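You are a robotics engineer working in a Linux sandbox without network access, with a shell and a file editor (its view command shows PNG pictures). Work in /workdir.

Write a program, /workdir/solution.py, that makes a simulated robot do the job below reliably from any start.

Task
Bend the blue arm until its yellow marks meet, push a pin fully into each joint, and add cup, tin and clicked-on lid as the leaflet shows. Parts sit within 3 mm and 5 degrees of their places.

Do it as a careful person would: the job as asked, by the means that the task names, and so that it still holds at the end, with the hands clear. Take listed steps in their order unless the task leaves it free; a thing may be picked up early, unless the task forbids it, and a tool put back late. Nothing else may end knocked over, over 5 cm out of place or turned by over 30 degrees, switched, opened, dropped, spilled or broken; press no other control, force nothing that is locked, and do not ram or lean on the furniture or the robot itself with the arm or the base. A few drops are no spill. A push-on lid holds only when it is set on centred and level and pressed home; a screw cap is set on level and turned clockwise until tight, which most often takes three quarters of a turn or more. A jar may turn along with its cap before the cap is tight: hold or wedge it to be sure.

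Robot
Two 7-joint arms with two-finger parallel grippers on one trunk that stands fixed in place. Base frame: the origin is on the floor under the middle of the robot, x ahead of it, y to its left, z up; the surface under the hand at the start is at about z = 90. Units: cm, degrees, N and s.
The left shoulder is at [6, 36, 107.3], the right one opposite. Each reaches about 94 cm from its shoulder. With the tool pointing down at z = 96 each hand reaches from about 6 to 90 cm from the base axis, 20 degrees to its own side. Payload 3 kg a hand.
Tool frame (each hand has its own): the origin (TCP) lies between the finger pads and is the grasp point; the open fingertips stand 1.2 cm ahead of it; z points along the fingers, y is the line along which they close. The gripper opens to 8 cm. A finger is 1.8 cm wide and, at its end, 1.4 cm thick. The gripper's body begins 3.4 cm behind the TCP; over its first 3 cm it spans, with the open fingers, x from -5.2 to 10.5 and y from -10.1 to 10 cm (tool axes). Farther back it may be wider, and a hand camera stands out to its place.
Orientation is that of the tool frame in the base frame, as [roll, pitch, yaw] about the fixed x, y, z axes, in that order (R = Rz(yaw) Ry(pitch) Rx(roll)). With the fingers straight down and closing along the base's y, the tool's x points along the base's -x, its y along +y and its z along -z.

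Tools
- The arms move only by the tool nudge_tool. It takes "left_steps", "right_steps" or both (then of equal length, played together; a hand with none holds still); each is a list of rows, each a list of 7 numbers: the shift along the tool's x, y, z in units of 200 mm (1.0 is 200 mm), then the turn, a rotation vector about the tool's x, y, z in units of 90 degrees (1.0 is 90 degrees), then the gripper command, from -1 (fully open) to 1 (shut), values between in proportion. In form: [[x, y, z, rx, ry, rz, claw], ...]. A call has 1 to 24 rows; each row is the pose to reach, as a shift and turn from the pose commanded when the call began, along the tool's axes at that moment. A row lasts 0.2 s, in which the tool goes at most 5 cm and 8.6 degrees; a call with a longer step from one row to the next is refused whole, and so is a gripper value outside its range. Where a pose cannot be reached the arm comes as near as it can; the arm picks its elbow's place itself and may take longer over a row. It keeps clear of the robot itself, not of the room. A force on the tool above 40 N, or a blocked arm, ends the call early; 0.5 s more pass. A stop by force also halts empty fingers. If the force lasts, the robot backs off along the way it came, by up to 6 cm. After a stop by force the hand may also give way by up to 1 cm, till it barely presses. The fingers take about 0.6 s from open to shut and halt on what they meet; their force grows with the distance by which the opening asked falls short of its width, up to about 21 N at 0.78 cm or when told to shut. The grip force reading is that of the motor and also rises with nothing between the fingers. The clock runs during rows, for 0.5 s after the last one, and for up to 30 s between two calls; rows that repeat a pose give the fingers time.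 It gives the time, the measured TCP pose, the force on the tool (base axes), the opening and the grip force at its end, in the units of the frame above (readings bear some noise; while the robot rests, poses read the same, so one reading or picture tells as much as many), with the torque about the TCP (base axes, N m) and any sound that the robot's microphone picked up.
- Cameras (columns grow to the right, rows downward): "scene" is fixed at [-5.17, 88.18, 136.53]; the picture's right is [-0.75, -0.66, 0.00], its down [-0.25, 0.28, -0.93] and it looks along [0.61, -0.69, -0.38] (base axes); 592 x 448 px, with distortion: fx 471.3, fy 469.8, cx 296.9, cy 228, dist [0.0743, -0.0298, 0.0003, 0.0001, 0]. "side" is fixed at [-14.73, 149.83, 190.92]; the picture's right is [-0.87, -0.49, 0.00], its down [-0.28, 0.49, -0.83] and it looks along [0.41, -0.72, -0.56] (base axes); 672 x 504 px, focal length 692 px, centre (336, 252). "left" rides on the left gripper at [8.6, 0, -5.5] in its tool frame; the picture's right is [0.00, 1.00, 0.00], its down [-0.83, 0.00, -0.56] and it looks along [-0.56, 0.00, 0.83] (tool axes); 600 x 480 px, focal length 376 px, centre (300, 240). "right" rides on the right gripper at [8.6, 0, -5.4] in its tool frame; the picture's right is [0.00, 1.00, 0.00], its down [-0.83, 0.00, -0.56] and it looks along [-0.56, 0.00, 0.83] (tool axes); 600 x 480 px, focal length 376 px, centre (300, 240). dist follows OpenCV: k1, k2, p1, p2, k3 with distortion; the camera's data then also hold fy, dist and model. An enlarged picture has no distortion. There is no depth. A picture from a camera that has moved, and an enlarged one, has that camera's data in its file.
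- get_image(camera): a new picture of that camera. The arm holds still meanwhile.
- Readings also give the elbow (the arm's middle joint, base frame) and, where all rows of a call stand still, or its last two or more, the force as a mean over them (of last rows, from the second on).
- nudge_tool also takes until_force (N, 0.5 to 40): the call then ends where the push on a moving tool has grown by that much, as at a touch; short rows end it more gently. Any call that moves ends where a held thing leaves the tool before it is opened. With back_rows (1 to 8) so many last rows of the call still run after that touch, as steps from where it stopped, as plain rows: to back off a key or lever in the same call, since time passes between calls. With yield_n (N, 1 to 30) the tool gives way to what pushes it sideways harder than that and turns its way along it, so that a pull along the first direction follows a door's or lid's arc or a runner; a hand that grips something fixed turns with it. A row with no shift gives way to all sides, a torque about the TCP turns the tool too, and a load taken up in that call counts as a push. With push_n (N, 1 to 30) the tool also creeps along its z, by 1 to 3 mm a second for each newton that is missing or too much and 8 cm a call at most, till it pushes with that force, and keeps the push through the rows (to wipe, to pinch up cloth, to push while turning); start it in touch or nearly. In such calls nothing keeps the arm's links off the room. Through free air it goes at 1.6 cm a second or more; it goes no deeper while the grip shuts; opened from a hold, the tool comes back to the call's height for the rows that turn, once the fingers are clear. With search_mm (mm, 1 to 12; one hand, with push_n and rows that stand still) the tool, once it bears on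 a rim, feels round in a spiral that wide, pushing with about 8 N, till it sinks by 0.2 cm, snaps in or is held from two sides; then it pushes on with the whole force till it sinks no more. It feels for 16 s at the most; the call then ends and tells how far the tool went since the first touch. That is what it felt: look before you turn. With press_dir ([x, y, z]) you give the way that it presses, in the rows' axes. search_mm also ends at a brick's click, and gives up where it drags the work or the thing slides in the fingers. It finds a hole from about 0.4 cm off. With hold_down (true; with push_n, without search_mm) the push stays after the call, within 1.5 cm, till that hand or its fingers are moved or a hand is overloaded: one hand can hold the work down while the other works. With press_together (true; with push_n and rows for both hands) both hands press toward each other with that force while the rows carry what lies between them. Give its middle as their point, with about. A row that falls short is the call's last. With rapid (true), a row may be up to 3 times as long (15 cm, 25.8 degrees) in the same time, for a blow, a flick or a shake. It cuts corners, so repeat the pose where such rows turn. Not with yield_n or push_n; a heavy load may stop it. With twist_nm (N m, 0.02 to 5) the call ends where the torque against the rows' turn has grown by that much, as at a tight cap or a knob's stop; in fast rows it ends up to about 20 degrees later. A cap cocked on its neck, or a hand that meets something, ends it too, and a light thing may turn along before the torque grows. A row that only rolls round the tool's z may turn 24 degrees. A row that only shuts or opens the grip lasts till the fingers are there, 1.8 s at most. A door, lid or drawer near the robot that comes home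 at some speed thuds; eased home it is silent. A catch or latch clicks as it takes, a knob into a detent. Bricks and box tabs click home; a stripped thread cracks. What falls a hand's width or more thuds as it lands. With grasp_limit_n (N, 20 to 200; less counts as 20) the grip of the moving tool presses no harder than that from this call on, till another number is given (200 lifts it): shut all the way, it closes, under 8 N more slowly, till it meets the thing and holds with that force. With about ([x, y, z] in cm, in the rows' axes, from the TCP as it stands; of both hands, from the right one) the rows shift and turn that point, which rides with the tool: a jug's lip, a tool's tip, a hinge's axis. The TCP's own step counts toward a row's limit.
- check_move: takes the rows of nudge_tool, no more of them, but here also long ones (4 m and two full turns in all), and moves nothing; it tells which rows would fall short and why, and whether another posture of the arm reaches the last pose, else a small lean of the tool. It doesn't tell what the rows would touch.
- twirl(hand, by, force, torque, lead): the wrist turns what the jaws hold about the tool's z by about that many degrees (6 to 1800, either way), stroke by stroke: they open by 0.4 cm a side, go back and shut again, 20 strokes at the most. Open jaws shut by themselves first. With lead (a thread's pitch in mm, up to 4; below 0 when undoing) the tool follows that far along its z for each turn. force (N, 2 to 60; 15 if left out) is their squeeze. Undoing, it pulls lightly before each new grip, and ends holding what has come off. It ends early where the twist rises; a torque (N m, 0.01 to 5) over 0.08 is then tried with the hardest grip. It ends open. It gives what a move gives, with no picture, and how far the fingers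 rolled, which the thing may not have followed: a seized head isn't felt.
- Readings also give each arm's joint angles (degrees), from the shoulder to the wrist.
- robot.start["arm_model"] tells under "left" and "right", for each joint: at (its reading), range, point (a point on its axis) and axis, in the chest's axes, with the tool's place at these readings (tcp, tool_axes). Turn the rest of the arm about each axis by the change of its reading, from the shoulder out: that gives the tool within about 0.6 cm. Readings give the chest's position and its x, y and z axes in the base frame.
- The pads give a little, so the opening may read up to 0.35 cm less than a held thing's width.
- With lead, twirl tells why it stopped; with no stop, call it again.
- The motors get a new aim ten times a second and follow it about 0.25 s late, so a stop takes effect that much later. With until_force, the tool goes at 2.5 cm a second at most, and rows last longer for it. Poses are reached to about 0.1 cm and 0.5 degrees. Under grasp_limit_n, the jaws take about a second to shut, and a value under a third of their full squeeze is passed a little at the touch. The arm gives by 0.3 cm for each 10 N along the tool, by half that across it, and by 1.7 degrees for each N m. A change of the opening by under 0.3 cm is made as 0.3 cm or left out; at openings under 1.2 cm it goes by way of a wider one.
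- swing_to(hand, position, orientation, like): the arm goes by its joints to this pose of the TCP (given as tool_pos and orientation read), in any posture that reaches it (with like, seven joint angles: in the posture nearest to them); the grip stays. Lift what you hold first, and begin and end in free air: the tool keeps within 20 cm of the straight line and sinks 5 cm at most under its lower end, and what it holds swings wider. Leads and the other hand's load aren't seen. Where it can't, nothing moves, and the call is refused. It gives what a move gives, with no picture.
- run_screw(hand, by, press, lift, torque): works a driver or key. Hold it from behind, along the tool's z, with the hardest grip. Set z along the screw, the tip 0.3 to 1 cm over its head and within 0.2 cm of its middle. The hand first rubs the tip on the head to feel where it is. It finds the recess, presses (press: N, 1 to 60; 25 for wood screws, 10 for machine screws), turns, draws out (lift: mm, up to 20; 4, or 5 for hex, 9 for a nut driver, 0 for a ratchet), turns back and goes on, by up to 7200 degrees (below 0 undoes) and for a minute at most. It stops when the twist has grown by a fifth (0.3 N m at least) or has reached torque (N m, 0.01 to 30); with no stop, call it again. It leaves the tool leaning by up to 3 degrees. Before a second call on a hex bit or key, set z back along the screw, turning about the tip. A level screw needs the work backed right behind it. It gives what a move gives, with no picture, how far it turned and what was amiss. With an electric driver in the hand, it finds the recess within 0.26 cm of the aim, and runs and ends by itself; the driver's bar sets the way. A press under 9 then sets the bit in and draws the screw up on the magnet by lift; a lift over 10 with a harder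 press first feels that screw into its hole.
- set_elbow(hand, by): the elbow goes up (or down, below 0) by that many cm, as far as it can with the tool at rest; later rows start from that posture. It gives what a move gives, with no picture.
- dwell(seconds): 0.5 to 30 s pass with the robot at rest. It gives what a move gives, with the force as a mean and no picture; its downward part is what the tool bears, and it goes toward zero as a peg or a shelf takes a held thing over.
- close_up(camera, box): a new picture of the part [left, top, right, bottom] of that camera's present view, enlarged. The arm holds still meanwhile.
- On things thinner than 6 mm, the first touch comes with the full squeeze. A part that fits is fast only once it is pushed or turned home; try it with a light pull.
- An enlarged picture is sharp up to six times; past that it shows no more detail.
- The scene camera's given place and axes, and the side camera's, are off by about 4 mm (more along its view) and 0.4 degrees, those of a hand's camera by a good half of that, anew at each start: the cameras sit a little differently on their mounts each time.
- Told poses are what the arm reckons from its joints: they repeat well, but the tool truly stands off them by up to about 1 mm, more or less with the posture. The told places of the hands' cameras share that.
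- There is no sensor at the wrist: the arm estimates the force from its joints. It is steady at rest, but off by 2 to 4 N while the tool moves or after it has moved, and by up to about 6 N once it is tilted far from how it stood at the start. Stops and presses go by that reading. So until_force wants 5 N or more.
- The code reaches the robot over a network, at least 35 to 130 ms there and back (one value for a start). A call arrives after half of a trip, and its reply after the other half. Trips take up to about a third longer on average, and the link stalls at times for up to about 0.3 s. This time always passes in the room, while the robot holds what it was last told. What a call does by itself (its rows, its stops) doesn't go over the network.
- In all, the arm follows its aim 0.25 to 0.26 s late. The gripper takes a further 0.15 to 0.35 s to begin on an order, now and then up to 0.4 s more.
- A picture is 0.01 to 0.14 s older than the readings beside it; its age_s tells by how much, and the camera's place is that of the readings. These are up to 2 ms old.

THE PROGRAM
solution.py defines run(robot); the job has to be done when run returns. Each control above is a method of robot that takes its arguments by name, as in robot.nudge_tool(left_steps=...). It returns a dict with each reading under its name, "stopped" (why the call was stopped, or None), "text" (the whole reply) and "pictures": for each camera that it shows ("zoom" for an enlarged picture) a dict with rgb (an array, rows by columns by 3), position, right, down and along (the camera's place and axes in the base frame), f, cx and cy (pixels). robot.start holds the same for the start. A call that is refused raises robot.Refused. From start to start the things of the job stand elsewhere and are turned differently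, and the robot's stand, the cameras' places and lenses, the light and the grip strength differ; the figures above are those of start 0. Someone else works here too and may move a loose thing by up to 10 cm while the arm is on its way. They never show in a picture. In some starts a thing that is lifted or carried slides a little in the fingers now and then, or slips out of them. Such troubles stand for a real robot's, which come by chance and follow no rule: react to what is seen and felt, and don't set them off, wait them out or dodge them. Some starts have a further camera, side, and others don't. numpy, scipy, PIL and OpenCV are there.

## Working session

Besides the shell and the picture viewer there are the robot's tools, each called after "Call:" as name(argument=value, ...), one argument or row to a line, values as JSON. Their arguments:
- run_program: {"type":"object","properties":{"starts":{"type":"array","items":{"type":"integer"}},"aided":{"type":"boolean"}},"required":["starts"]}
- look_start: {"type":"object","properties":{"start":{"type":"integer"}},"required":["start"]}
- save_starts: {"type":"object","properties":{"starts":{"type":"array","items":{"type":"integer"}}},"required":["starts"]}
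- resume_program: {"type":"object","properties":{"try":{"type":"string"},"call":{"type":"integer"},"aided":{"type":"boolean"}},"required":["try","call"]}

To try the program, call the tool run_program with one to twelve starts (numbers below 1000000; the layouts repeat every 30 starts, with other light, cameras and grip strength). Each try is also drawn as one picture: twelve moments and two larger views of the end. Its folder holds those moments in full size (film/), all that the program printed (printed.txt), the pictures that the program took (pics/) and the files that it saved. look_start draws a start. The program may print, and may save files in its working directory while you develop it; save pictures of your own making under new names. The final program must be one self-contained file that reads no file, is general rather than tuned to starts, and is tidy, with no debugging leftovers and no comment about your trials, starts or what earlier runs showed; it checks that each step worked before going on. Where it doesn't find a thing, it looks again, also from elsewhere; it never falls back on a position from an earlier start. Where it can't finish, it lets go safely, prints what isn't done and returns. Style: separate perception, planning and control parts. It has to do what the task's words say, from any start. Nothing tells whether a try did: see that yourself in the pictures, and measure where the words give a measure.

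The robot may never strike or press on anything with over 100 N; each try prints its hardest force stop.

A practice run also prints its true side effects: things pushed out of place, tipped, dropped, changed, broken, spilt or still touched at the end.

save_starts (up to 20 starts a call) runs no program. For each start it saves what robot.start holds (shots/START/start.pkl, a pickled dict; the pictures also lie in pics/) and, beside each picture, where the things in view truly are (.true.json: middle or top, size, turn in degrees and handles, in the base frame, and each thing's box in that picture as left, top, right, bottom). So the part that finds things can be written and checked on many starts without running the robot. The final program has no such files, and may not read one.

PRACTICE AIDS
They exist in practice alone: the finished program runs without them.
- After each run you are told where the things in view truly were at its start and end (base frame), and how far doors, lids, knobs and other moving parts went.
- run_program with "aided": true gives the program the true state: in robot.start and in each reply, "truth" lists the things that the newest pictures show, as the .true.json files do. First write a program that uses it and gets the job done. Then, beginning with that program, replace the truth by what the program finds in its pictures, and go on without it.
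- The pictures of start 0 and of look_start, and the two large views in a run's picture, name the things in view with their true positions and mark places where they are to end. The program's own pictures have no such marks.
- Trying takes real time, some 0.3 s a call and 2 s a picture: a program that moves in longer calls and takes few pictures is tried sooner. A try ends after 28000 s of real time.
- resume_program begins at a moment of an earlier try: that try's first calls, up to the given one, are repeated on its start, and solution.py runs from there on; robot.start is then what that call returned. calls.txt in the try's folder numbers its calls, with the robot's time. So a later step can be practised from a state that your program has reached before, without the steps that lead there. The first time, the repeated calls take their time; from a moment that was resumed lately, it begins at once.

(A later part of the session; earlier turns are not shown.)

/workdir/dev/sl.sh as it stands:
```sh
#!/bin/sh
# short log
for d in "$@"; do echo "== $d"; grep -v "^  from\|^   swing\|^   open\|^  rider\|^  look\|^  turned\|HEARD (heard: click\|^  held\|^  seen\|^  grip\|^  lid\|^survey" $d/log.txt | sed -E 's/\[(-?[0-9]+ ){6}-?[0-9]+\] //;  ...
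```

```bash
cd /workdir; cat src/k_job.py
```

```text
# --------------------------------------------------------------------------
# Control: looking, bending and carrying
# --------------------------------------------------------------------------

TOUCH = {"until_force": 12.0}
# Places from which the camera sees the marks, in the turret's frame.
ARM_EYES = (vec(-25, -19, 31), vec(-25, 9, 32), vec(-24, -6, 42), vec(-29, -6, 26))
# Places from which it looks at a spot on the table, relative to the spot; each look takes the next one.
SPOT_EYES = (vec(-12, 0, 34), vec(-15, 9, 31), vec(-6, -3, 35), vec(-15, -9, 31), vec(-8, 5, 35))
# How far a part may be seen to stand out of its seat.
SEATED = 0.33
# How much of a small turn of the turret goes into the give of the links and pads.
SPRING_BACK = 0.25


class Worker:
    """Carries out single steps, each checked by sight or touch. One that fails ends in free air."""

    def __init__(self, robot):
        self.mover, self.tracker = Mover(robot), Tracker()
        self.scene, self.planner = self.tracker.scene, self.mover.planner
        self.held = self.hold = self.carrier = None
        self.spot_eyes = itertools.cycle(SPOT_EYES)

    def look_from(self, eye, target, names=HANDS):
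        scene = self.scene
        surroundings = (UNKNOWN, ()) if scene.arm is None else (scene.solids(), scene.solids(scene.things))
        way = self.mover.cheapest([look_ways(eye, target, *surroundings)], names, 60, 4)
        if way is None:
            raise Setback("there is no place to look from")
        hand = self.mover.begin(way)
        log("  from", hand.name, (hand.aim @ CAMERA).p, hand.joints, way.cost)
        hand.set_gap(8.0)
        return hand

    def observe(self, hand):
        """Take a picture and bring the scene up to date."""
        view = hand.picture()
        view.shows_arm = self.tracker.follow_arm(view)
        self.tracker.follow_parts(view, self.held)
        log("  look", view.shows_arm, self.scene.arm, " ".join("%d" % min(9, 10 * q) if n > 12 else "-" for n, q in zip(*self.tracker.last.parts)), self.tracker.last.count, [(t.kind, t.pose.p) for t in self.scene.things if not t.sure], truth_arm(self.mover.readings))
        return view

    def close_look(self, hand, view, thing):
        """An enlarged picture of the part of a view in which a thing is expected."""
        pixels = view.project(thing.skin())
        low, high = pixels.min(0) - 35, pixels.max(0) + 35
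        half = view.size * min(1.0, ((high - low) / view.size).max()) / 2
        middle = np.clip((low + high) / 2, half, view.size - half)
        close = hand.picture(np.concatenate([middle - half, middle + half]).round())
        close.camera = self.tracker.camera(close, self.tracker.mounts)
        return close

    def survey(self, shift):
        for hand in self.mover.hands.values():
            hand.go(hand.pose.shifted(Z * max(0, 130 - hand.pose.p[2])), pace=4)
        views = [self.look_from(eye + shift, target, [name]).picture() for name, eye, target in SURVEY]
        if not self.tracker.survey(views):
            raise Setback("the blue arm was not found")
        log("survey", self.scene.arm, self.tracker.mounts, [(t.kind, t.pose.p) for t in self.scene.things], [(k, p.p, azimuth(p.R[:, 0])) for k, (_, p) in self.scene.furniture.items()])

    def inspect_arm(self):
        """Look at the blue arm from the side that bears its marks, and measure how its parts sit.

        Tells which of them are not to be seen there.
        """
        frame, seen, unseen = link_poses(self.scene.arm)[1], False, self.scene.riders()
        for eye in ARM_EYES:
            view = self.observe(self.look_from(frame(eye), frame(vec(-4, -7, 15))))
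            if view.shows_arm or self.tracker.find_joints([view]):
                seen, unseen = True, [thing for thing in unseen if not self.inspect_rider(thing, view)]
                if not unseen:
                    break
        if not seen:
            raise Setback("the blue arm cannot be made out")
        return unseen

    def inspect_rider(self, thing, view):
        """Whether a view shows a part in its slot. A pin may stand proud there."""
        goal = slot_goal(self.scene, thing.slot)
        proud = self.tracker.proud(thing, goal.pose, goal.way, view)
        log("  rider", thing.slot, proud, self.tracker.last.quality, self.tracker.last.count)
        if proud is None or (thing.kind != "pin" and proud > 2 * SEATED):
            return False
        thing.sure = True
        if thing.kind == "pin":
            self.seat(thing, thing.slot, max(0.0, proud))
        return True

    def seat(self, thing, slot, proud=0.0):
        goal = slot_goal(self.scene, slot)
        self.scene.attach(thing, goal.pose.shifted(-proud * goal.way), slot, goal.link)

    def inspect_spot(self, spot):
        return self.observe(self.look_from(spot + next(self.spot_eyes), spot))

    def checked(self, hand, ways):
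        """The cheapest of the ways that the hand can take from where it stands."""
        for way in sorted(ways, key=lambda way: way.cost):
            if self.planner.still_open(hand.name, way, self.mover.postures(hand.name)):
                return way
        raise Setback("the way is no longer free")

    def bend(self, joint, way):
        scene, grip, opening = self.scene, way.choice, way.steps[0].gap
        hand = self.mover.begin(way)
        log("bend", joint, hand.name, hand.joints, way.cost, grip.link)
        self.observe(hand)
        way = self.checked(hand, bend_ways(scene, joint, [grip]))
        hand.set_gap(opening)
        hand.go(*way.poses[:2])
        try:
            if hand.go(way.poses[2], pace=0.5, **TOUCH):
                raise Contact("the hand met something")
            hand.set_gap(0.0)
            if abs(hand.gap - grip.width) > 0.5:
                raise Setback("the link is not between the fingers")
            frame = link_poses(scene.arm)[joint + 1]
            angle = scene.arm[4 + joint]
            spring = np.sign(angle) * SPRING_BACK * (joint == 0 and abs(angle) < 2)
            turned = hand.turn_about(frame.p, frame.R @ (X if joint else Z), -angle - spring) + spring
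            log("  turned", turned, hand.force, (hand.aim.inverse() @ hand.pose).p)
            scene.set_arm(with_angle(scene.arm, joint, scene.arm[4 + joint] + turned))
        finally:
            self.tracker.loosen(np.where(np.arange(4) == joint, 2.0, 0.7))
            hand.set_gap(opening)
            hand.go(hand.aim.backed(9))

    def sighted(self, hand, way):
        """The poses of a way to pick a thing up, for the place where a new picture shows it."""
        thing, expected = way.thing, way.steps[2].pose(way.hold.seat.p)
        self.observe(hand)
        log("  seen", thing.sure, thing.pose.p, thing.pose.z)
        if not thing.sure or np.linalg.norm(thing.pose.p - expected) > 2:
            raise Setback(f"the {thing.kind} is not where it was")
        return self.checked(hand, pick_ways(self.scene, thing, [way.hold], way.choice)).poses[:3]

    def pick(self, way):
        thing, hold = way.thing, way.hold
        hand = self.mover.begin(way)
        log("pick", thing.kind, thing.pose.p, hand.name, hand.joints, way.cost, hold.seat.z, hold.width, way.choice)
        hand.set_gap(8.0)
        clear, raised, grip = self.sighted(hand, way)
        hand.set_gap(hold.opening)
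        try:
            if hand.go(clear, raised, pace=0.5, **TOUCH):
                raise Contact(f"the hand met something above the {thing.kind}")
            clear, raised, grip = self.sighted(hand, way)
            if hand.go(raised, grip, pace=0.4, **TOUCH):
                raise Contact(f"the hand met something at the {thing.kind}")
            hand.set_gap(0.0)
            log("  grip", hand.gap, hand.force)
            if not hold.fits(hand.gap):
                raise Setback(f"the {thing.kind} is not between the fingers")
        except Setback:
            hand.set_gap(hold.opening)
            hand.go(raised, clear, pace=1.0)
            hand.set_gap(8.0)
            self.observe(hand)
            raise
        self.held, self.hold, self.carrier = thing, hold, hand
        hand.go(raised, clear, pace=1.0)
        self.inspect_load()

    def shove(self, way):
        """Push a thing along the table, to where there is room to take it."""
        thing, lay, poses = way.thing, way.thing.pose, way.poses
        hand = self.mover.begin(way)
        log("shove", thing.kind, thing.pose.p, hand.name, hand.joints, way.cost, way.choice, way.steps[0].gap, poses[2].z)
        hand.set_gap(8.0)
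        self.observe(hand)
        if not thing.sure or np.linalg.norm(thing.pose.p - lay.p) > 1:
            raise Setback(f"the {thing.kind} is not where it was")
        hand.set_gap(way.steps[0].gap)
        if hand.go(*poses[:3], pace=0.4, **TOUCH):
            hand.go(*poses[1::-1], pace=1.0)
            raise Contact(f"the hand met something at the {thing.kind}")
        hand.go(poses[-1], pace=0.25, **TOUCH)
        log("  shoved", "-", hand.pose.p - poses[2].p, hand.force)
        self.scene.lose(thing, lay.shifted((hand.pose.p - poses[2].p) * (1, 1, 0)))
        hand.go(*poses[2::-1], pace=1.0)
        self.inspect_spot(thing.middle)

    def let_go(self):
        """Lower the held part until it rests on something, and open the fingers."""
        hand, start = self.carrier, self.carrier.aim
        hand.go(start.shifted((TABLE - start.p[2]) * Z), pace=0.4, **TOUCH)
        hand.set_gap(self.hold.opening)
        self.held = None
        hand.go(start, pace=1.0)

    def feel_load(self):
        """Make sure that the part is still held."""
        thing = self.held
        thing.pose = self.carrier.pose @ self.hold.seat
        if not self.hold.fits(self.carrier.gap):
            self.held = None
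            self.scene.lose(thing, settled(thing.kind, thing.pose, self.scene))
            raise Setback(f"the {thing.kind} slipped out of the fingers")

    def inspect_load(self):
        """Measure how the held part sits between the fingers."""
        hand, thing = self.carrier, self.held
        self.feel_load()
        view = self.close_look(hand, self.observe(hand), thing)
        pose = self.tracker.in_hand(thing, view)
        log("  held", self.tracker.last.quality, self.tracker.last.count, pose and ((view.tool.inverse() @ pose).p, (view.tool.inverse() @ pose).z), "true", truth(self.mover.readings, thing, view.tool))
        if pose is not None:
            thing.pose, self.hold = pose, self.hold.seated(view.tool.inverse() @ pose)

    def lined_up(self, hand, way):
        """A way to put the held part down, for how it and its slot were last seen to stand."""
        if way.goal.slot and not self.hold.fitting:
            raise Setback(f"the {self.held.kind} has turned in the fingers")
        hold, goal = (self.hold, slot_goal(self.scene, way.goal.slot)) if way.goal.slot else (way.hold, way.goal)
        return self.checked(hand, place_ways(self.scene, self.held, [hold], goal, way.choice))

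    def place(self, way):
        thing, hand = self.held, self.mover.begin(way)
        log("place", thing.kind, hand.joints, way.cost, way.choice, way.goal.pose.p)
        back = [hand.aim]
        try:
            self.inspect_load()
            way = self.lined_up(hand, way)
            back = way.poses[1::-1]
            if hand.go(*way.poses[:2], pace=0.5, **TOUCH):
                raise Contact(f"the {thing.kind} met something on its way")
            self.feel_load()
            self.observe(hand)
            way = self.lined_up(hand, way)
            goal, (_, before, inside, *pressing, after, clear) = way.goal, way.poses
            short = self.insert(hand, goal, before, inside, bool(pressing))
            if goal.slot == "lid":
                self.press_lid(hand)
        except Setback:
            hand.go(*back, pace=0.8)
            raise
        hand.set_gap(self.hold.opening)
        self.held, thing.pose = None, settled(thing.kind, goal.pose, self.scene)
        if goal.slot:
            self.seat(thing, goal.slot)
            self.tracker.loosen((0.4, 1.0, 1.0, 1.0))
        if pressing:
            self.press_pin(hand, goal, pressing[0].shifted(-max(0.0, short) * goal.way), pressing[1])
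        hand.go(after, clear, pace=1.0)

    def insert(self, hand, goal, before, inside, into_hole):
        """Move the held part in, and tell how far short it stopped. A pin or cup that lands on a rim feels round."""
        def short():
            return (inside.p - hand.pose.p) @ goal.way

        def depth():
            return (hand.pose(self.hold.seat(PIN_TIP * Z)) - goal.pose(HEAD_HALF * Z)) @ goal.way

        hand.go(before)
        hand.go(inside, pace=0.2, until_force=9.0)
        log("  in", "-", short(), hand.force, goal.pose.p)
        on_rim = abs(depth()) < 0.7 if into_hole else goal.slot == "cup" and short() < 1.0
        if short() > 0.35 and on_rim:
            hand.feel_in(goal.way)
            log("  felt", short(), hand.pose.p - inside.p, hand.force)
            hand.go(hand.aim.shifted(min(0.0, short()) * goal.way), pace=0.3)
        arrived = depth() > 1.3 if into_hole else short() < (0.35 if goal.slot else 1.5)
        if not arrived or not self.hold.fits(hand.gap):
            self.tracker.loosen((0.4, 0.7, 0.7, 0.7))
            hand.go(hand.aim.shifted((before.p - hand.aim.p) @ goal.way * goal.way), pace=0.3)
            raise Setback(f"the {self.held.kind} did not go in")
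        return short()

    def press_pin(self, hand, goal, behind, home):
        """Push a pin home with the shut fingers, and harder if it stops short of its seat."""
        hand.go(behind, pace=0.5)
        hand.set_gap(0.0)
        for force in (12.0, 25.0):
            stopped = hand.go(home.shifted((0.5 + 0.035 * force) * goal.way), pace=0.15, until_force=force)
            short = (home.p - hand.pose.p) @ goal.way
            log("  pressed", stopped, short, hand.force)
            if short < 0.4:
                break
        self.tracker.loosen((0.7, 0.3, 0.3, 0.3))
        pin = self.scene.filler(goal.slot)
        if stopped or short > -0.6:
            self.seat(pin, goal.slot, short if short >= 0.4 else 0.0)
        else:
            self.scene.lose(pin, settled(pin.kind, pin.pose, self.scene))
        hand.go(behind, pace=1.0)

    def press_again(self, goal, way):
        hand = self.mover.begin(way)
        log("repress", goal.slot, hand.name, way.choice, standing_proud(self.scene, goal.slot))
        self.observe(hand)
        goal = slot_goal(self.scene, goal.slot)
        clear, behind, home = self.checked(hand, press_ways(self.scene, goal, way.choice)).poses
        hand.set_gap(0.0)
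        try:
            if hand.go(clear, behind, pace=0.5, **TOUCH):
                raise Contact("the hand met something on its way")
            self.press_pin(hand, goal, behind, home)
        finally:
            hand.go(clear, pace=1.0)

    def press_lid(self, hand):
        """Follow the ring as it sinks by the joints' play, then press along the tin until the lid snaps."""
        sunk, poses = sinking(self.scene.arm, hand.aim)
        down, hand.heard = -link_poses(sunk)[4].z, ""
        hand.go(*poses, pace=0.2, until_force=15.0)
        self.scene.set_arm(sunk)
        self.tracker.loosen((0.4, 1.5, 1.5, 1.5))
        for _ in range(14):
            log("  lid", hand.pose.p, hand.force, hand.heard)
            if "snap" in hand.heard or "click" in hand.heard:
                return hand.go(hand.pose.shifted(-0.1 * down), pace=0.3)
            if -hand.force @ down > 33 or hand.go(hand.aim.shifted(0.2 * down), pace=0.1):
                break
        raise Setback("the lid did not click")


# --------------------------------------------------------------------------
# The job
# --------------------------------------------------------------------------

# How far from its mark each joint may stand for its pin to go in, and how far once the lid has been pressed on.
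MARK_TOLERANCE, FINAL_TOLERANCE = (0.8, 1.5, 1.5, 1.5), (0.5, 0.45, 0.6, 1.2)
ATTEMPTS = 20


class Job:
    """Goes through the leaflet, always taking up the first step that is not done."""

    def __init__(self, robot):
        self.worker = Worker(robot)
        self.mover, self.tracker, self.scene = self.worker.mover, self.worker.tracker, self.worker.scene
        self.transfers = Transfers(self.mover.planner, self.scene, self.mover.postures)
        self.attempts, self.corrections, self.jolted = collections.Counter(), collections.Counter(), False

    def tolerance(self, joint):
        """How far a joint may stand from its mark. A pinned one that has given is set straight a few times only."""
        if standing_proud(self.scene, SLOTS[joint]) > 1.5:
            return MARK_TOLERANCE[joint]
        made = self.corrections[joint, self.lid_on()]
        if self.lid_on() and made < 3:
            return FINAL_TOLERANCE[joint]
        return 2.0 if made < 5 else PLAY + 1.0

    def lid_on(self):
        return self.scene.filler("lid") is not None

    def seated(self, slot):
        return standing_proud(self.scene, slot) < (SEATED if self.corrections[slot] < 3 else 1.5)

    def undone(self):
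        if self.scene.arm is None:
            return ["survey", *JOINTS, *SLOTS]
        order = (1, 2, 3, 0) if self.lid_on() else (0, 1, 2, 3)
        bent = [JOINTS[joint] for joint in order if abs(self.scene.arm[4 + joint]) > self.tolerance(joint)]
        return bent + [slot for slot in SLOTS if not self.seated(slot)]

    def survey(self, attempt):
        self.worker.survey(3 * min(attempt, 1) * heading(140 * attempt))
        for kind in COUNTS:
            self.search(kind, 4)

    def search(self, kind, looks):
        """Look for missing parts of a kind, beginning where they were last."""
        near = next((thing.pose.p for thing in self.scene.loose(kind) if not thing.sure), self.scene.arm[:3])
        for _ in range(looks):
            spot = self.tracker.next_to_search(near) if self.tracker.missing(kind) > 0 else None
            if spot is None:
                return
            with contextlib.suppress(Setback):
                self.worker.inspect_spot(spot)

    def check_arm(self):
        """Look the blue arm over. A part that is not seen on it is searched for on the table."""
        for thing in self.worker.inspect_arm():
            if thing.sure:
                thing.sure = False
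                self.tracker.search_anew()
                self.search(thing.kind, 10)

    def bend(self, joint):
        self.corrections[joint, self.lid_on()] += bool(self.scene.filler(SLOTS[joint]))
        way = self.mover.cheapest([bend_ways(self.scene, joint, grips) for grips in GRIPS[joint]])
        if way is None:
            raise Setback("there is no way to take hold of it")
        try:
            self.worker.bend(joint, way)
        finally:
            self.check_arm()

    def candidates(self, kind):
        """The loose parts of a kind whose places are known."""
        if not any(thing.sure for thing in self.scene.loose(kind)):
            self.tracker.search_anew()
            self.search(kind, 12)
        things = [thing for thing in self.scene.loose(kind) if thing.sure]
        if not things:
            raise Setback(f"no {kind} is to be seen")
        return things

    def free(self, things):
        """Push one of the things, for none of which there is a grip, into the open."""
        for thing in things:
            self.worker.inspect_spot(thing.middle)
            way = self.transfers.shove(thing) if thing.sure else None
            if way:
                self.transfers.failures[thing] += 1
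                self.worker.shove(way)
                self.transfers.failures[thing] = 0
                return
        raise Setback(f"there is no way to bring the {things[0].kind} to its place")

    def deliver(self, goals):
        """Bring the held part to one of the goals, or else put it down on the table."""
        worker = self.worker
        worker.feel_load()
        load = (worker.carrier.name, worker.held, worker.hold)
        way = (self.transfers.onward(*load, [goal for goal in goals if worker.hold.fitting or not goal.slot])
               or self.transfers.onward(*load, table_goals(self.scene, worker.held, 4)))
        if way is None:
            raise Setback(f"there is no way to put the {worker.held.kind} down")
        worker.place(way)
        if way.goal.slot:
            self.check_arm()
        else:
            worker.carrier.set_gap(8.0)
            worker.observe(worker.carrier)

    def press(self, goal):
        self.corrections[goal.slot] += 1
        way = self.mover.cheapest([press_ways(self.scene, goal)])
        if way is None:
            raise Setback("there is no way to press it home")
        self.worker.press_again(goal, way)
        self.check_arm()

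    def install(self, slot):
        """Take a part one move nearer to a slot: into it, to a better place on the table, or into the open."""
        goal = slot_goal(self.scene, slot)
        if self.worker.held:
            return self.deliver([goal] if self.attempts[slot] % 4 else [])
        if self.scene.filler(slot):
            return self.press(goal)
        things = self.candidates(slot.split()[-1])
        pair = self.transfers.plan(things, goal)
        if pair is None:
            return self.free(things)
        pick, place = pair
        self.transfers.failures[pick.hold] += 1
        self.worker.pick(pick)
        self.deliver([place.goal])
        self.transfers.failures[pick.hold] -= bool(self.scene.filler(slot)) or not place.goal.slot

    def take_up(self, step):
        held = self.worker.held
        if held and (self.jolted or held.kind != step.split()[-1] or self.scene.filler(step)):
            self.deliver([])
        elif self.jolted:
            self.jolted = False
            self.check_arm()
        elif step in SLOTS:
            self.install(step)
        elif step in JOINTS:
            self.bend(JOINTS.index(step))
        else:
            self.survey(self.attempts[step])

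    def run(self):
        while self.undone() and self.attempts[self.undone()[0]] < ATTEMPTS:
            step = self.undone()[0]
            try:
                self.take_up(step)
            except Setback as setback:
                print(f"{step.capitalize()}: {setback}.")
                log("SETBACK", setback)
                if isinstance(setback, Contact) and self.scene.arm is not None:
                    self.jolted = True
                    self.tracker.loosen((0.7, 2.0, 2.0, 2.0))
            self.attempts[step] += 1
        self.finish()

    def finish(self):
        """Put down what is held, take the hands away and tell what is not done."""
        for attempt in range(4):
            with contextlib.suppress(Setback):
                if self.worker.held and attempt < 2:
                    self.deliver([])
                if self.worker.held:
                    self.worker.let_go()
                for name in HANDS:
                    self.mover.park(name, UNKNOWN if self.scene.arm is None else self.scene.solids())
                break
        print("Not done: " + ", ".join(self.undone()) + "." if self.undone() else "Done.")


def run(robot):
    Job(robot).run()
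```

```bash
cd /workdir; cat src/j_control.py src/g_move_looks.py; cat dev/log.py
```

```text
# --------------------------------------------------------------------------
# Control: the robot's hands and cameras
# --------------------------------------------------------------------------


class Setback(Exception):
    """A step did not work out and is to be tried afresh."""


class Contact(Setback):
    """The arm met something where it should not have."""


class Refusal(Setback):
    """The robot would not carry a call out."""


def euler_of(R):
    pitch = math.atan2(-R[2, 0], math.hypot(R[0, 0], R[1, 0]))
    yaw = math.atan2(R[1, 0], R[0, 0])
    rest = (spin(Z * math.degrees(yaw)) @ spin(Y * math.degrees(pitch))).T @ R
    return [math.degrees(angle) for angle in (math.atan2(rest[2, 1], rest[2, 2]), pitch, yaw)]


class Hand:
    """One arm with its gripper and camera; the readings are shared with the other one."""

    def __init__(self, robot, name, readings):
        self.robot, self.name, self.readings = robot, name, readings
        self.aim = self.pose
        self.opening = self.gap
        self.heard = ""

    def reading(self, what):
        return np.array(self.readings[f"{self.name}_{what}"], float)

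    @property
    def pose(self):
        turn = Rotation.from_euler("xyz", self.reading("orientation"), degrees=True)
        return Pose(self.reading("tool_pos"), turn.as_matrix())

    @property
    def joints(self):
        return self.reading("joint angles")

    @property
    def gap(self):
        return float(self.reading("finger_gap"))

    @property
    def force(self):
        return self.reading("force")

    def call(self, control, **arguments):
        try:
            reply = getattr(self.robot, control)(**arguments)
        except self.robot.Refused as refusal:
            raise Refusal(f"{control} was refused: {refusal}") from None
        self.readings.update(reply)
        self.heard += "".join(line for line in reply["text"].splitlines() if line.startswith("heard"))
        if "heard" in reply["text"]: log("  HEARD", [line for line in reply["text"].splitlines() if line.startswith("heard")])  # dev
        return reply

    def follow(self, poses, **guard):
        """Go through closely spaced poses. Tells whether a force or a block ended that early."""
        for first in range(0, len(poses), 24):
            some = poses[first:first + 24]
            moves = [self.aim.inverse() @ pose for pose in some]
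            claw = min(1.0, max(-1.0, 1 - self.opening / 4))
            rows = [[*map(float, move.p / 20), *map(float, spin_of(move.R) / 90), claw] for move in moves]
            reply = self.call("nudge_tool", **{f"{self.name}_steps": rows}, **guard)
            self.aim = some[-1]
            if reply["stopped"]:
                self.aim = self.pose
                return True
        return False

    def go(self, *poses, pace=2.5, **guard):
        """Go through the poses in straight lines, pace cm a row, and come to rest."""
        rows = []
        for pose in poses:
            rows += (rows[-1] if rows else self.aim).line_to(pose, pace, min(7.0, 4 * pace))
        return self.follow(rows + rows[-1:], **guard)

    def turn_about(self, pivot, axis, angle):
        """Carry what is held round an axis, making up for the arm's give. Tells how far it went."""
        start, hinge = self.aim, Pose(pivot, axes_along(axis))
        first, asked, gone = azimuth(hinge.inverse()(self.pose.p)), 0.0, 0.0
        for _ in range(4):
            more = angle - gone
            if abs(more) < 0.2 or abs(asked + more - angle) > 5:
                break
            turns = np.linspace(asked, asked + more, 2 + int(abs(more) / 2.5))[1:]
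            arc = [hinge @ Pose(R=spin(Z * turn)) @ hinge.inverse() @ start for turn in turns]
            stopped = self.follow(arc + arc[-1:])
            asked, gone = asked + more, (azimuth(hinge.inverse()(self.pose.p)) - first + 180) % 360 - 180
            if stopped:
                break
        return gone

    def feel_in(self, way):
        """Press lightly along a direction, and feel round for the hole that lies there."""
        self.follow([self.aim] * 2, push_n=10.0, search_mm=6.0, press_dir=(way @ self.aim.R).tolist())
        self.aim = self.pose

    def set_gap(self, gap):
        if gap != self.opening:
            self.opening = gap
            self.follow([self.aim] * 3)

    def swing(self, pose, joints):
        before = self.joints  # dev
        reply = self.call("swing_to", hand=self.name, position=pose.p.tolist(), orientation=euler_of(pose.R),
                          like=joints.tolist())
        log("   swing", self.name, before, joints, self.joints, "off", np.abs(self.joints - joints).max(), reply["t"], reply["text"].splitlines()[0][:150] if not reply["text"].startswith("t:") else "")
        self.aim = self.pose if reply["stopped"] else pose
        if reply["stopped"]:
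            raise Contact(f"a swing was stopped: {reply['stopped']}")

    def picture(self, box=None):
        if box is None:
            shot = self.call("get_image", camera=self.name)["pictures"][self.name]
        else:
            shot = self.call("close_up", camera=self.name, box=[float(edge) for edge in box])["pictures"]["zoom"]
        return View(shot, self.name, self.pose, self.gap)


class Mover:
    """Takes one hand at a time to where its next way begins, while the other one waits aside."""

    def __init__(self, robot):
        self.readings = dict(robot.start)
        self.hands = {name: Hand(robot, name, self.readings) for name in HANDS}
        self.planner = Planner(robot.start)
        self.rests = {name: Pose((34, 52 * SIDE[name], 130), axes(-Z, -X)) for name in HANDS}
        self.parked = {name: chain.solve(self.rests[name].p[None], self.rests[name].R[None], chain.at[None])[0][0]
                       for name, chain in self.planner.chains.items()}

    def postures(self, name):
        """The posture of this arm, and that in which the other one will wait."""
        return {name: self.hands[name].joints, OTHER[name]: self.parked[OTHER[name]]}

    def cheapest(self, batches, names=HANDS, keep=24, seeds=8):
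        """Among batches of ways, the cheapest clear one that a hand can take, or None."""
        ways = [way for batch in batches for way in self.planner.clear_ways(batch)]
        found = [way for name in names for way in self.planner.reachable(name, ways, self.postures(name), keep, seeds)]
        return min(found, key=lambda way: way.cost, default=None)

    def swing(self, name, joints, step):
        hand, chain = self.hands[name], self.planner.chains[name]
        for attempt in range(3):
            route = self.planner.route(name, joints, {n: self.hands[n].joints for n in HANDS}, step, attempt > 0)
            if route is None:
                raise Setback("no free route")
            try:
                for q in route[:-1]:
                    hand.swing(chain.tool(q), q)
                return hand.swing(step.pose, joints)
            except Refusal:
                continue
        raise Setback("the swings were refused")

    def park(self, name, obstacles):
        hand = self.hands[name]
        if hand.aim.distance(self.rests[name])[0] > 1:
            self.swing(name, self.parked[name], Step(self.rests[name], hand.gap, obstacles))

    def begin(self, way):
        """Bring the way's hand to its first pose."""
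        first = way.steps[0]
        self.park(OTHER[way.hand], first.obstacles)
        self.swing(way.hand, way.joints, first)
        return self.hands[way.hand]


# --------------------------------------------------------------------------
# Planning: where to look from
# --------------------------------------------------------------------------

# What the hands keep out of until the things on the table have been found.
UNKNOWN = [(box(45, 110, -60, 70, TABLE, TABLE + 31), Pose())]
# The first looks, each as the hand, the camera's place and the point it aims at.
SURVEY = (("right", vec(32, -42, 138), vec(56, -38, TABLE)), ("right", vec(36, -12, 138), vec(62, -4, TABLE)),
          ("right", vec(50, -28, 140), vec(78, 6, TABLE + 6)), ("left", vec(38, 14, 138), vec(68, 20, TABLE)),
          ("left", vec(52, 44, 141), vec(78, 18, TABLE + 4)), ("left", vec(34, 46, 138), vec(58, 38, TABLE)))


def look_ways(eye, target, obstacles, hiders=()):
    """Poses of an open hand whose camera sees the target from near the given place."""
    frame, distance = axes_along(eye - target), np.linalg.norm(eye - target)
    ways = []
    for tilt, turn in [(0, 0)] + list(itertools.product((12, 25, 40), range(0, 360, 60))):
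        out = frame @ spin(heading(turn) * tilt) @ Z
        place = target + distance * out
        if first_hit(hiders, place, (target - place)[None])[0][0] > 1 - 1.0 / distance:
            for roll in range(-135, 181, 45):
                camera = Pose(place, axes(-out, Y if abs(out[1]) < 0.9 else X) @ spin(Z * roll))
                step = Step(camera @ CAMERA.inverse(), 8.0, obstacles, room=SWING_ROOM)
                ways.append(Way([step], tilt / 8 + abs(roll) / 200))
    return ways


def log(*items):
    def f(x):
        if isinstance(x, np.ndarray): return "[" + " ".join(f"{v:.2f}" if abs(x).max() < 130 and len(x) != 7 else f"{v:.0f}" for v in x) + "]"
        if isinstance(x, (float, np.floating)): return f"{x:.2f}"
        if isinstance(x, (list, tuple)): return "(" + " ".join(f(v) for v in x) + ")"
        return str(x)
    with open("log.txt", "a") as out: out.write(" ".join(f(x) for x in items) + "\n")


def truth(readings, thing, tool):
    best = None
    for t in readings.get("truth") or []:
        if t["name"].endswith(thing.kind):
            c = np.array(t["centre"], float)
            if np.linalg.norm(c - thing.middle) < 6:
                R = spin(Z * t["yaw"]) @ spin(X * t["tilt"])
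                best = (tool.inverse()(c), t["yaw"], t["tilt"], "model mid", tool.inverse()(thing.pose(Z * {"pin": 1.8, "tin": 3.5, "lid": 1.7, "cup": 2.6}[thing.kind])))
    return best


def truth_arm(readings):
    T = {t["name"]: t.get("now") for t in readings.get("truth") or []}
    return [T.get("blue " + k, "-") for k in ("turret", "upper arm", "forearm", "wrist")] if T else ""
```

```bash
cd /workdir; sed -n 160,180p runs/053_start77/log.txt; head -3 runs/053_start77/calls.txt; grep -n -i "force\|SETB" runs/053_start93/log.txt | head; sh dev/sl.sh runs/053_start93; sh dev/sl.sh runs/053_start75
```

```text
pick pin [63.44 18.67 90.80] left [-24 16 43 111 -13 58 37] 1.31 [-1.00 -0.00 -0.00] 1.60 (0 0)
  look False [58.53 -1.49 90.04 0.01 -0.07 -0.15 0.39 0.19] 8 - - - - - - 22 () (0.10 0.00 0.30 0.40)
  seen True [63.43 18.65 90.80] [0.97 0.23 0.00]
   open True 0.00
  look False [58.53 -1.49 90.04 0.01 -0.07 -0.15 0.39 0.19] - - - - - - - 0 () (0.10 0.00 0.30 0.40)
  seen True [63.43 18.68 90.80] [0.98 0.18 0.00]
   open True 0.00
  grip 1.47 [-1.00 -1.60 1.00]
  look False [58.53 -1.49 90.04 0.01 -0.07 -0.15 0.39 0.19] 8 - - - - - - 24 () (0.10 0.00 0.30 0.40)
  held 1.00 81 ([-0.00 -0.01 0.55] [-1.00 -0.00 -0.01]) true ([-1.78 -0.02 0.49] -80.00 90 model mid [-1.80 0.00 0.63])
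   swing left [-24 16 43 112 -13 57 36] [-21 11 45 90 1 77 69] [-18 11 41 90 2 77 69] off 3.44 355.00 
   swing left [-18 11 41 90 2 77 69] [-5 10 60 86 4 64 47] [-1 8 55 86 6 64 46] off 5.15 357.00 
   swing left [-1 8 55 86 6 64 46] [-15 8 66 97 -7 80 52] [-12 7 63 97 -6 80 51] off 3.12 358.90 
place pin [-12 7 63 97 -6 80 51] 1.41 (0 0 1.00) [55.47 -6.61 118.31]
  look True [58.54 -1.49 89.98 0.01 -0.04 -0.12 0.37 0.34] 9 8 8 8 8 9 9 576 () (0.10 0.00 0.30 0.40)
  held 1.00 81 ([0.02 0.01 0.57] [-1.00 -0.00 -0.01]) true ([-1.76 0.00 0.50] -90.00 90 model mid [-1.80 -0.01 0.53])
   open True 0.00
  look True [58.52 -1.50 90.01 0.01 -0.00 -0.09 0.36 0.42] 9 8 8 9 8 9 9 589 () (0.10 0.00 0.30 0.40)
   open True 0.00
  in - 0.02 [-1.40 -1.80 -0.10] [55.47 -6.64 118.27]
  pressed True -0.01 [-4.00 -2.50 1.30]
1 1.3 s nudge_tool
2 2.5 s nudge_tool
3 4.8 s swing_to
174:SETBACK a swing was stopped: stopped (right hand): the held thing left the tool; the commanded pose is now the measured one
175:SETBACK the pin slipped out of the fingers
== runs/053_start93
bend 0 left bend 1 left bend 2 right bend 3 right bend 3 right
pick pin [45.45 -18.68 90.80] right 1.05 [-0.97 -0.00 0.26] 1.60 (0 0) place pin 2.36 (210 1 1.00) [60.64 8.19 95.93] in - 0.01 [0.40 1.80 1.40] [60.53 8.19 95.95] pressed True 0.12
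pick pin [44.88 11.39 90.80] left 0.80 [-0.97 -0.00 0.26] 1.60 (0 0) place pin 2.12 (315 0 1.50) [60.52 3.93 102.35] in - 0.04 [0.50 -0.60 0.40] [60.45 3.93 102.39] pressed True 0.16
pick pin [50.31 18.06 90.80] right 0.76 [-1.00 -0.00 -0.00] 1.60 (0 0) HEARD (heard: thud) SETBACK a swing was stopped: stopped (right hand): the held thing left the tool; the commanded pose SETBACK the pin slipped out of the fingers
pick pin [44.28 23.21 90.80] right 0.65 [-0.97 -0.00 0.26] 1.60 (0 0) place pin 1.56 (15 0 1.00) [60.47 -1.47 118.34] in - 0.03 [-1.30 3.30 -0.80] [60.45 -1.52 118.34] pressed True 0.07
pick pin [73.58 30.43 90.80] left 1.68 [0.00 1.00 0.00] 5.40 (15 0) place pin 4.45 (30 0 0.25) [45.00 28.20 90.80] in - 0.07 [-0.60 -0.30 2.40] [45.00 28.20 90.80]
pick pin [45.22 28.33 90.80] right 0.81 [-0.97 -0.00 0.26] 1.60 (0 0) place pin 2.11 (15 0 2.00) [60.69 -10.27 107.00] in - 0.01 [-3.70 -0.90 -1.60] [60.69 -10.29 106.99] pressed True 0.04
pick tin [69.57 -26.64 90.00] right 0.45 [-0.00 -0.00 -1.00] 4.00 (180 0) place tin 1.62 (225 0 0.00) [62.68 -16.92 101.55] in - 0.02 [-0.70 1.70 -0.80] [62.59 -16.92 101.49]
pick lid [48.20 -37.67 90.00] right 0.48 [-0.00 -0.00 -1.00] 1.76 (180 0) place lid 2.87 (210 0 0.30) [62.73 -16.93 107.70] in - 0.02 [0.40 2.10 -0.20] [62.63 -16.96 107.67] HEARD (heard: snap) bend 1 left bend 2 right bend 3 right
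pick cup [56.68 -35.94 90.00] left 3.94 [-0.66 -0.00 -0.75] 5.00 (165 1) place cup 1.64 (180 1 0.00) [57.78 -9.95 90.81] in - 0.03 [-1.50 1.00 1.50] [57.66 -9.95 90.78] bend 0 right
== runs/053_start75
bend 0 left bend 1 left bend 2 right bend 3 left
pick pin [37.90 12.21 90.80] right 0.97 [-0.97 -0.00 0.26] 1.60 (0 0) SETBACK the pin is not where it was
pick pin [40.94 32.68 90.80] right 2.77 [-0.97 -0.00 0.26] 1.60 (0 0) place pin 3.33 (210 1 1.00) [55.72 23.13 95.89] in - 0.05 [1.10 3.90 0.00] [55.66 23.06 95.94] pressed True 0.05
pick pin [48.25 35.26 90.80] right 1.88 [-0.00 -1.00 -0.00] 5.40 (345 0) place pin 4.25 (30 0 0.00) [37.73 34.22 90.80] in - -0.03 [0.60 1.10 0.20] [37.73 34.22 90.80]
pick pin [37.67 34.24 90.80] right 1.20 [0.97 0.00 0.26] 1.60 (0 0) place pin 1.69 (330 0 1.50) [55.60 18.83 102.45] in - 0.02 [-1.10 2.80 -1.10] [55.57 18.73 102.39] pressed True 0.27
pick pin [71.67 26.21 90.80] left 3.54 [0.00 1.00 0.00] 5.40 (0 0) place pin 3.72 (0 0 0.00) [37.73 -4.80 90.80] in - -0.01 [0.30 -1.80 3.30] [37.73 -4.80 90.80]
pick pin [37.84 -4.99 90.80] right 0.53 [-1.00 -0.00 -0.00] 1.60 (0 0) place pin 1.36 (15 0 1.00) [55.45 13.10 118.20] in - -0.02 [0.80 1.00 -1.40] [55.59 13.20 118.25] pressed True 0.13
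pick pin [29.29 11.61 90.80] right 1.42 [0.87 0.00 0.50] 1.60 (0 0) place pin 1.54 (15 0 1.00) [55.71 4.62 106.84] in - -0.05 [0.90 0.30 -1.90] [55.74 4.65 106.90] pressed True 0.20
pick tin [56.84 -15.83 90.00] left 0.44 [-0.00 -0.00 -1.00] 4.00 (210 0) place tin 1.42 (225 0 0.00) [57.66 -2.01 101.37] in - 0.04 [0.40 -1.00 1.70] [57.62 -1.98 101.31]
pick lid [43.02 -17.44 90.00] left 0.35 [-0.00 -0.00 -1.00] 1.76 (195 0) place lid 2.87 (210 0 0.30) [57.69 -2.09 107.47] in - -0.02 [-0.30 -1.50 1.70] [57.64 -2.08 107.44] HEARD (heard: snap) bend 1 left bend 2 right bend 3 left bend 0 left
pick cup [57.37 -24.90 90.00] right 3.72 [-0.66 -0.00 -0.75] 5.00 (150 1) place cup 1.38 (180 1 0.00) [52.83 5.02 90.77] in - 0.01 [-2.40 2.00 -1.30] [52.86 4.95 90.79] bend 1 left bend 0 right
```

```bash
cd /workdir; grep -v "swing\|open True" runs/053_start75/log.txt | tail -75 | cut -c1-190
```

```text
  rider wrist pin 0.09 1.00 60
  rider turret pin 0.08 0.91 53
  rider shoulder pin 0.17 1.00 58
  rider elbow pin 0.17 1.00 61
  rider tin 0.14 0.93 81
  rider lid 0.03 0.78 139
bend 3 left [54 44 15 84 -84 118 -53] 5.21 4
  look True [58.55 18.46 89.99 0.03 0.65 0.22 -0.05 3.20] 9 8 9 8 7 9 9 7 - 2 4 459 () (0.70 0.20 0.10 3.10)
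  HEARD (heard: click)
  turned -3.08 [-3.50 -1.40 2.80] [0.01 -0.03 -0.02]
  from right [33.77 -0.84 120.99] [7 -22 35 128 24 48 13] 0.53
  look True [58.61 18.51 90.01 0.03 0.74 0.41 -0.16 -0.65] 9 9 9 8 7 8 8 9 7 4 5 728 () (1.00 0.40 -0.10 -0.20)
  rider wrist pin 0.18 1.00 60
  rider turret pin 0.08 1.00 58
  rider shoulder pin 0.18 1.00 58
  rider elbow pin 0.15 0.98 59
  rider tin 0.12 0.92 82
  rider lid 0.00 0.85 144
bend 0 left [45 40 -5 44 -26 118 -56] 2.39 3
  look True [58.58 18.41 90.01 0.03 0.95 0.46 -0.12 -0.53] 9 9 - 6 5 5 - - - - 3 317 () (1.00 0.40 -0.10 -0.20)
  turned -0.81 [1.80 -1.30 4.10] [-0.01 0.01 0.05]
  from right [33.64 -0.67 121.01] [8 -22 34 128 23 48 14] 0.53
  look True [58.62 18.52 90.02 0.03 -0.02 0.45 -0.05 -0.24] 9 9 9 7 7 9 9 9 8 4 5 738 () (0.20 0.40 0.00 0.20)
  rider wrist pin 0.17 1.00 60
  rider turret pin 0.09 0.93 54
  rider shoulder pin 0.18 1.00 58
  rider elbow pin 0.15 1.00 60
  rider tin 0.11 0.90 79
  rider lid -0.02 0.91 155
pick cup [57.37 -24.90 90.00] right [-59 -62 82 145 58 31 14] 3.72 [-0.66 -0.00 -0.75] 5.00 (150 1)
  look False [58.62 18.52 90.02 0.03 -0.02 0.45 -0.05 -0.24] - - - - - - - - - - - 0 () (0.20 0.40 0.00 0.20)
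  seen True [57.39 -24.88 90.00] [-0.00 -0.00 1.00]
  look False [58.62 18.52 90.02 0.03 -0.02 0.45 -0.05 -0.24] - - - - - - - - - - - 0 () (0.20 0.40 0.00 0.20)
  seen True [57.40 -24.90 90.00] [-0.00 -0.00 1.00]
  grip 4.94 [-0.40 1.70 -2.10]
  look False [58.62 18.52 90.02 0.03 -0.02 0.45 -0.05 -0.24] - - - - - - - - - - - 0 () (0.20 0.40 0.00 0.20)
  held 1.00 206 ([2.96 -0.08 3.41] [-0.66 0.01 -0.75]) true ([1.25 -0.03 1.37] 54.00 0 model mid [1.24 0.00 1.43])
place cup [-50 -60 94 127 58 29 14] 1.38 (180 1 0.00) [52.83 5.02 90.77]
  look True [58.65 18.46 90.04 0.04 -0.07 0.49 -0.09 -0.02] 9 9 - - 7 - - - - 9 - 183 () (0.20 0.40 0.00 0.20)
  held 1.00 203 ([2.92 -0.13 3.44] [-0.66 0.01 -0.75]) true ([1.29 -0.09 1.38] 84.00 0 model mid [1.24 -0.06 1.46])
  look False [58.65 18.46 90.04 0.04 -0.07 0.49 -0.09 -0.02] 9 5 - - - - - - - - - 111 () (0.20 0.40 0.00 0.20)
  in - 0.01 [-2.40 2.00 -1.30] [52.86 4.95 90.79]
  from right [33.64 -0.53 121.04] [-23 -37 57 125 46 58 -2] 0.43
  look True [58.61 18.49 90.02 0.04 -0.04 0.46 -0.08 0.03] 9 9 9 8 7 7 9 7 9 8 3 6 768 () (0.20 0.40 0.00 0.20)
  rider cup 0.05 0.78 83
  rider wrist pin 0.19 1.00 60
  rider turret pin 0.07 0.88 51
  rider shoulder pin 0.17 1.00 58
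  rider elbow pin 0.15 1.00 60
  rider tin 0.11 0.84 74
  rider lid -0.00 0.86 149
bend 1 left [-6 -2 -3 123 68 86 58] 0.95 2
  look False [58.61 18.49 90.02 0.04 -0.04 0.46 -0.08 0.03] 9 7 3 9 4 7 1 9 9 9 - - 359 () (0.20 0.40 0.00 0.20)
  turned -0.46 [-5.60 -4.20 -1.00] [0.09 0.12 0.18]
  from right [33.61 -0.51 121.02] [8 -22 35 127 22 47 14] 0.54
  look True [58.62 18.51 90.02 0.04 0.61 0.22 0.25 0.62] 9 9 9 7 8 7 4 9 9 8 3 6 771 () (0.90 0.20 0.10 1.60)
  rider cup 0.03 0.73 78
  rider wrist pin 0.14 1.00 60
  rider turret pin 0.07 1.00 58
  rider shoulder pin 0.20 0.98 57
  rider elbow pin 0.21 1.00 61
  rider tin 0.07 0.84 76
  rider lid -0.06 0.83 142
bend 0 right [-2 5 26 109 61 58 82] 2.22 3
  look True [58.59 18.54 90.04 0.04 0.77 0.22 0.35 0.63] 9 9 6 5 7 4 5 - - - - 7 428 () (0.90 0.20 0.10 1.60)
  turned -0.62 [0.80 0.50 -0.10] [-0.01 0.01 -0.03]
  from right [33.66 -0.55 121.04] [9 -22 33 128 22 47 14] 0.52
  look True [58.62 18.49 90.00 0.04 0.12 0.35 0.50 0.91] 9 9 8 8 8 7 6 9 9 9 6 7 786 () (0.10 0.20 0.30 1.60)
  rider cup 0.03 0.78 83
  rider wrist pin 0.15 1.00 60
  rider turret pin 0.09 0.91 53
  rider shoulder pin 0.18 0.98 57
  rider elbow pin 0.19 1.00 60
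  rider tin 0.06 0.81 73
  rider lid -0.04 0.89 157
```

```bash
cd /workdir; grep -v "open True" runs/053_start77/log.txt | grep -n -B14 -A4 "SETBACK" | cut -c1-200;  grep "  lid " runs/053_start77/log.txt runs/053_start93/log.txt; grep -n "SETB" runs/053_start90/log.txt
```

```text
232-  from right [33.85 -20.96 121.01] [9 -40 11 144 27 57 -10] 0.55
233-  look True [58.55 -1.53 90.01 0.02 1.16 0.29 0.34 0.39] 9 9 8 5 7 9 5 7 9 5 696 () (1.10 0.30 0.20 0.30)
234-  rider shoulder pin 0.13 0.97 56
235-  rider turret pin 0.12 0.72 42
236-  rider elbow pin 0.08 1.00 60
237-  rider wrist pin 0.23 1.00 60
238-  rider tin -0.04 0.72 194
239-   swing right [9 -40 11 144 27 57 -10] [-6 -25 10 147 5 78 0] [-6 -25 10 147 5 78 0] off 0.77 545.10 
240-pick lid [38.47 -32.91 90.00] right [-6 -25 10 147 5 78 0] 0.99 [0.34 -0.00 -0.94] 1.76 (180 0)
241-  look False [58.55 -1.53 90.01 0.02 1.16 0.29 0.34 0.39] - - - - - - - - - - 0 () (1.10 0.30 0.20 0.30)
242-  seen True [38.44 -32.78 90.00] [-0.00 -0.00 1.00]
243-  look False [58.55 -1.53 90.01 0.02 1.16 0.29 0.34 0.39] - - - - - - - - - - 0 () (1.10 0.30 0.20 0.30)
244-  seen True [38.47 -32.80 90.00] [-0.00 -0.00 1.00]
245-  grip 1.65 [-4.10 -2.20 4.00]
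246:SETBACK the lid slipped out of the fingers
247-   swing right [-5 -25 9 147 5 77 1] [-7 -22 5 123 5 104 -4] [-6 -22 4 123 5 104 -4] off 0.28 559.40 
248-  from right [35.00 -36.00 126.50] [-6 -22 4 123 5 104 -4] 0.33
249-  look True [58.48 -1.48 90.02 0.02 1.01 0.21 0.40 0.38] 9 - - - - - - - - 9 119 () (1.10 0.30 0.20 0.30)
250-   swing right [-6 -22 4 123 5 104 -4] [-14 -8 13 133 11 99 10] [-13 -7 12 133 11 99 10] off 1.22 564.90 
runs/053_start77/log.txt:  lid [57.62 -22.61 108.86] [-3.90 -3.40 0.30] 
runs/053_start77/log.txt:  lid [57.63 -22.62 108.70] [-5.30 -4.10 2.40] 
runs/053_start77/log.txt:  lid [57.63 -22.58 108.57] [-4.70 -5.60 3.70] 
runs/053_start77/log.txt:  lid [57.64 -22.59 108.41] [-4.90 -5.80 5.10] 
runs/053_start77/log.txt:  lid [57.66 -22.60 108.32] [-5.20 -6.30 7.30] 
runs/053_start77/log.txt:  lid [57.66 -22.58 108.19] [-4.70 -6.70 8.80] 
runs/053_start77/log.txt:  lid [57.68 -22.61 108.11] [-6.20 -8.00 12.00] heard: snap
runs/053_start93/log.txt:  lid [62.69 -17.66 108.65] [-0.10 0.90 2.10] 
runs/053_start93/log.txt:  lid [62.69 -17.66 108.54] [-0.30 0.60 2.80] 
runs/053_start93/log.txt:  lid [62.67 -17.61 108.40] [0.00 -1.30 2.50] 
runs/053_start93/log.txt:  lid [62.70 -17.60 108.26] [-0.80 -0.20 4.70] 
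runs/053_start93/log.txt:  lid [62.74 -17.57 108.16] [-2.60 -2.10 6.80] 
runs/053_start93/log.txt:  lid [62.73 -17.55 108.06] [-2.80 -2.70 7.70] 
runs/053_start93/log.txt:  lid [62.71 -17.57 107.95] [-2.30 -5.00 10.00] heard: snap
204:SETBACK the pin slipped out of the fingers
```

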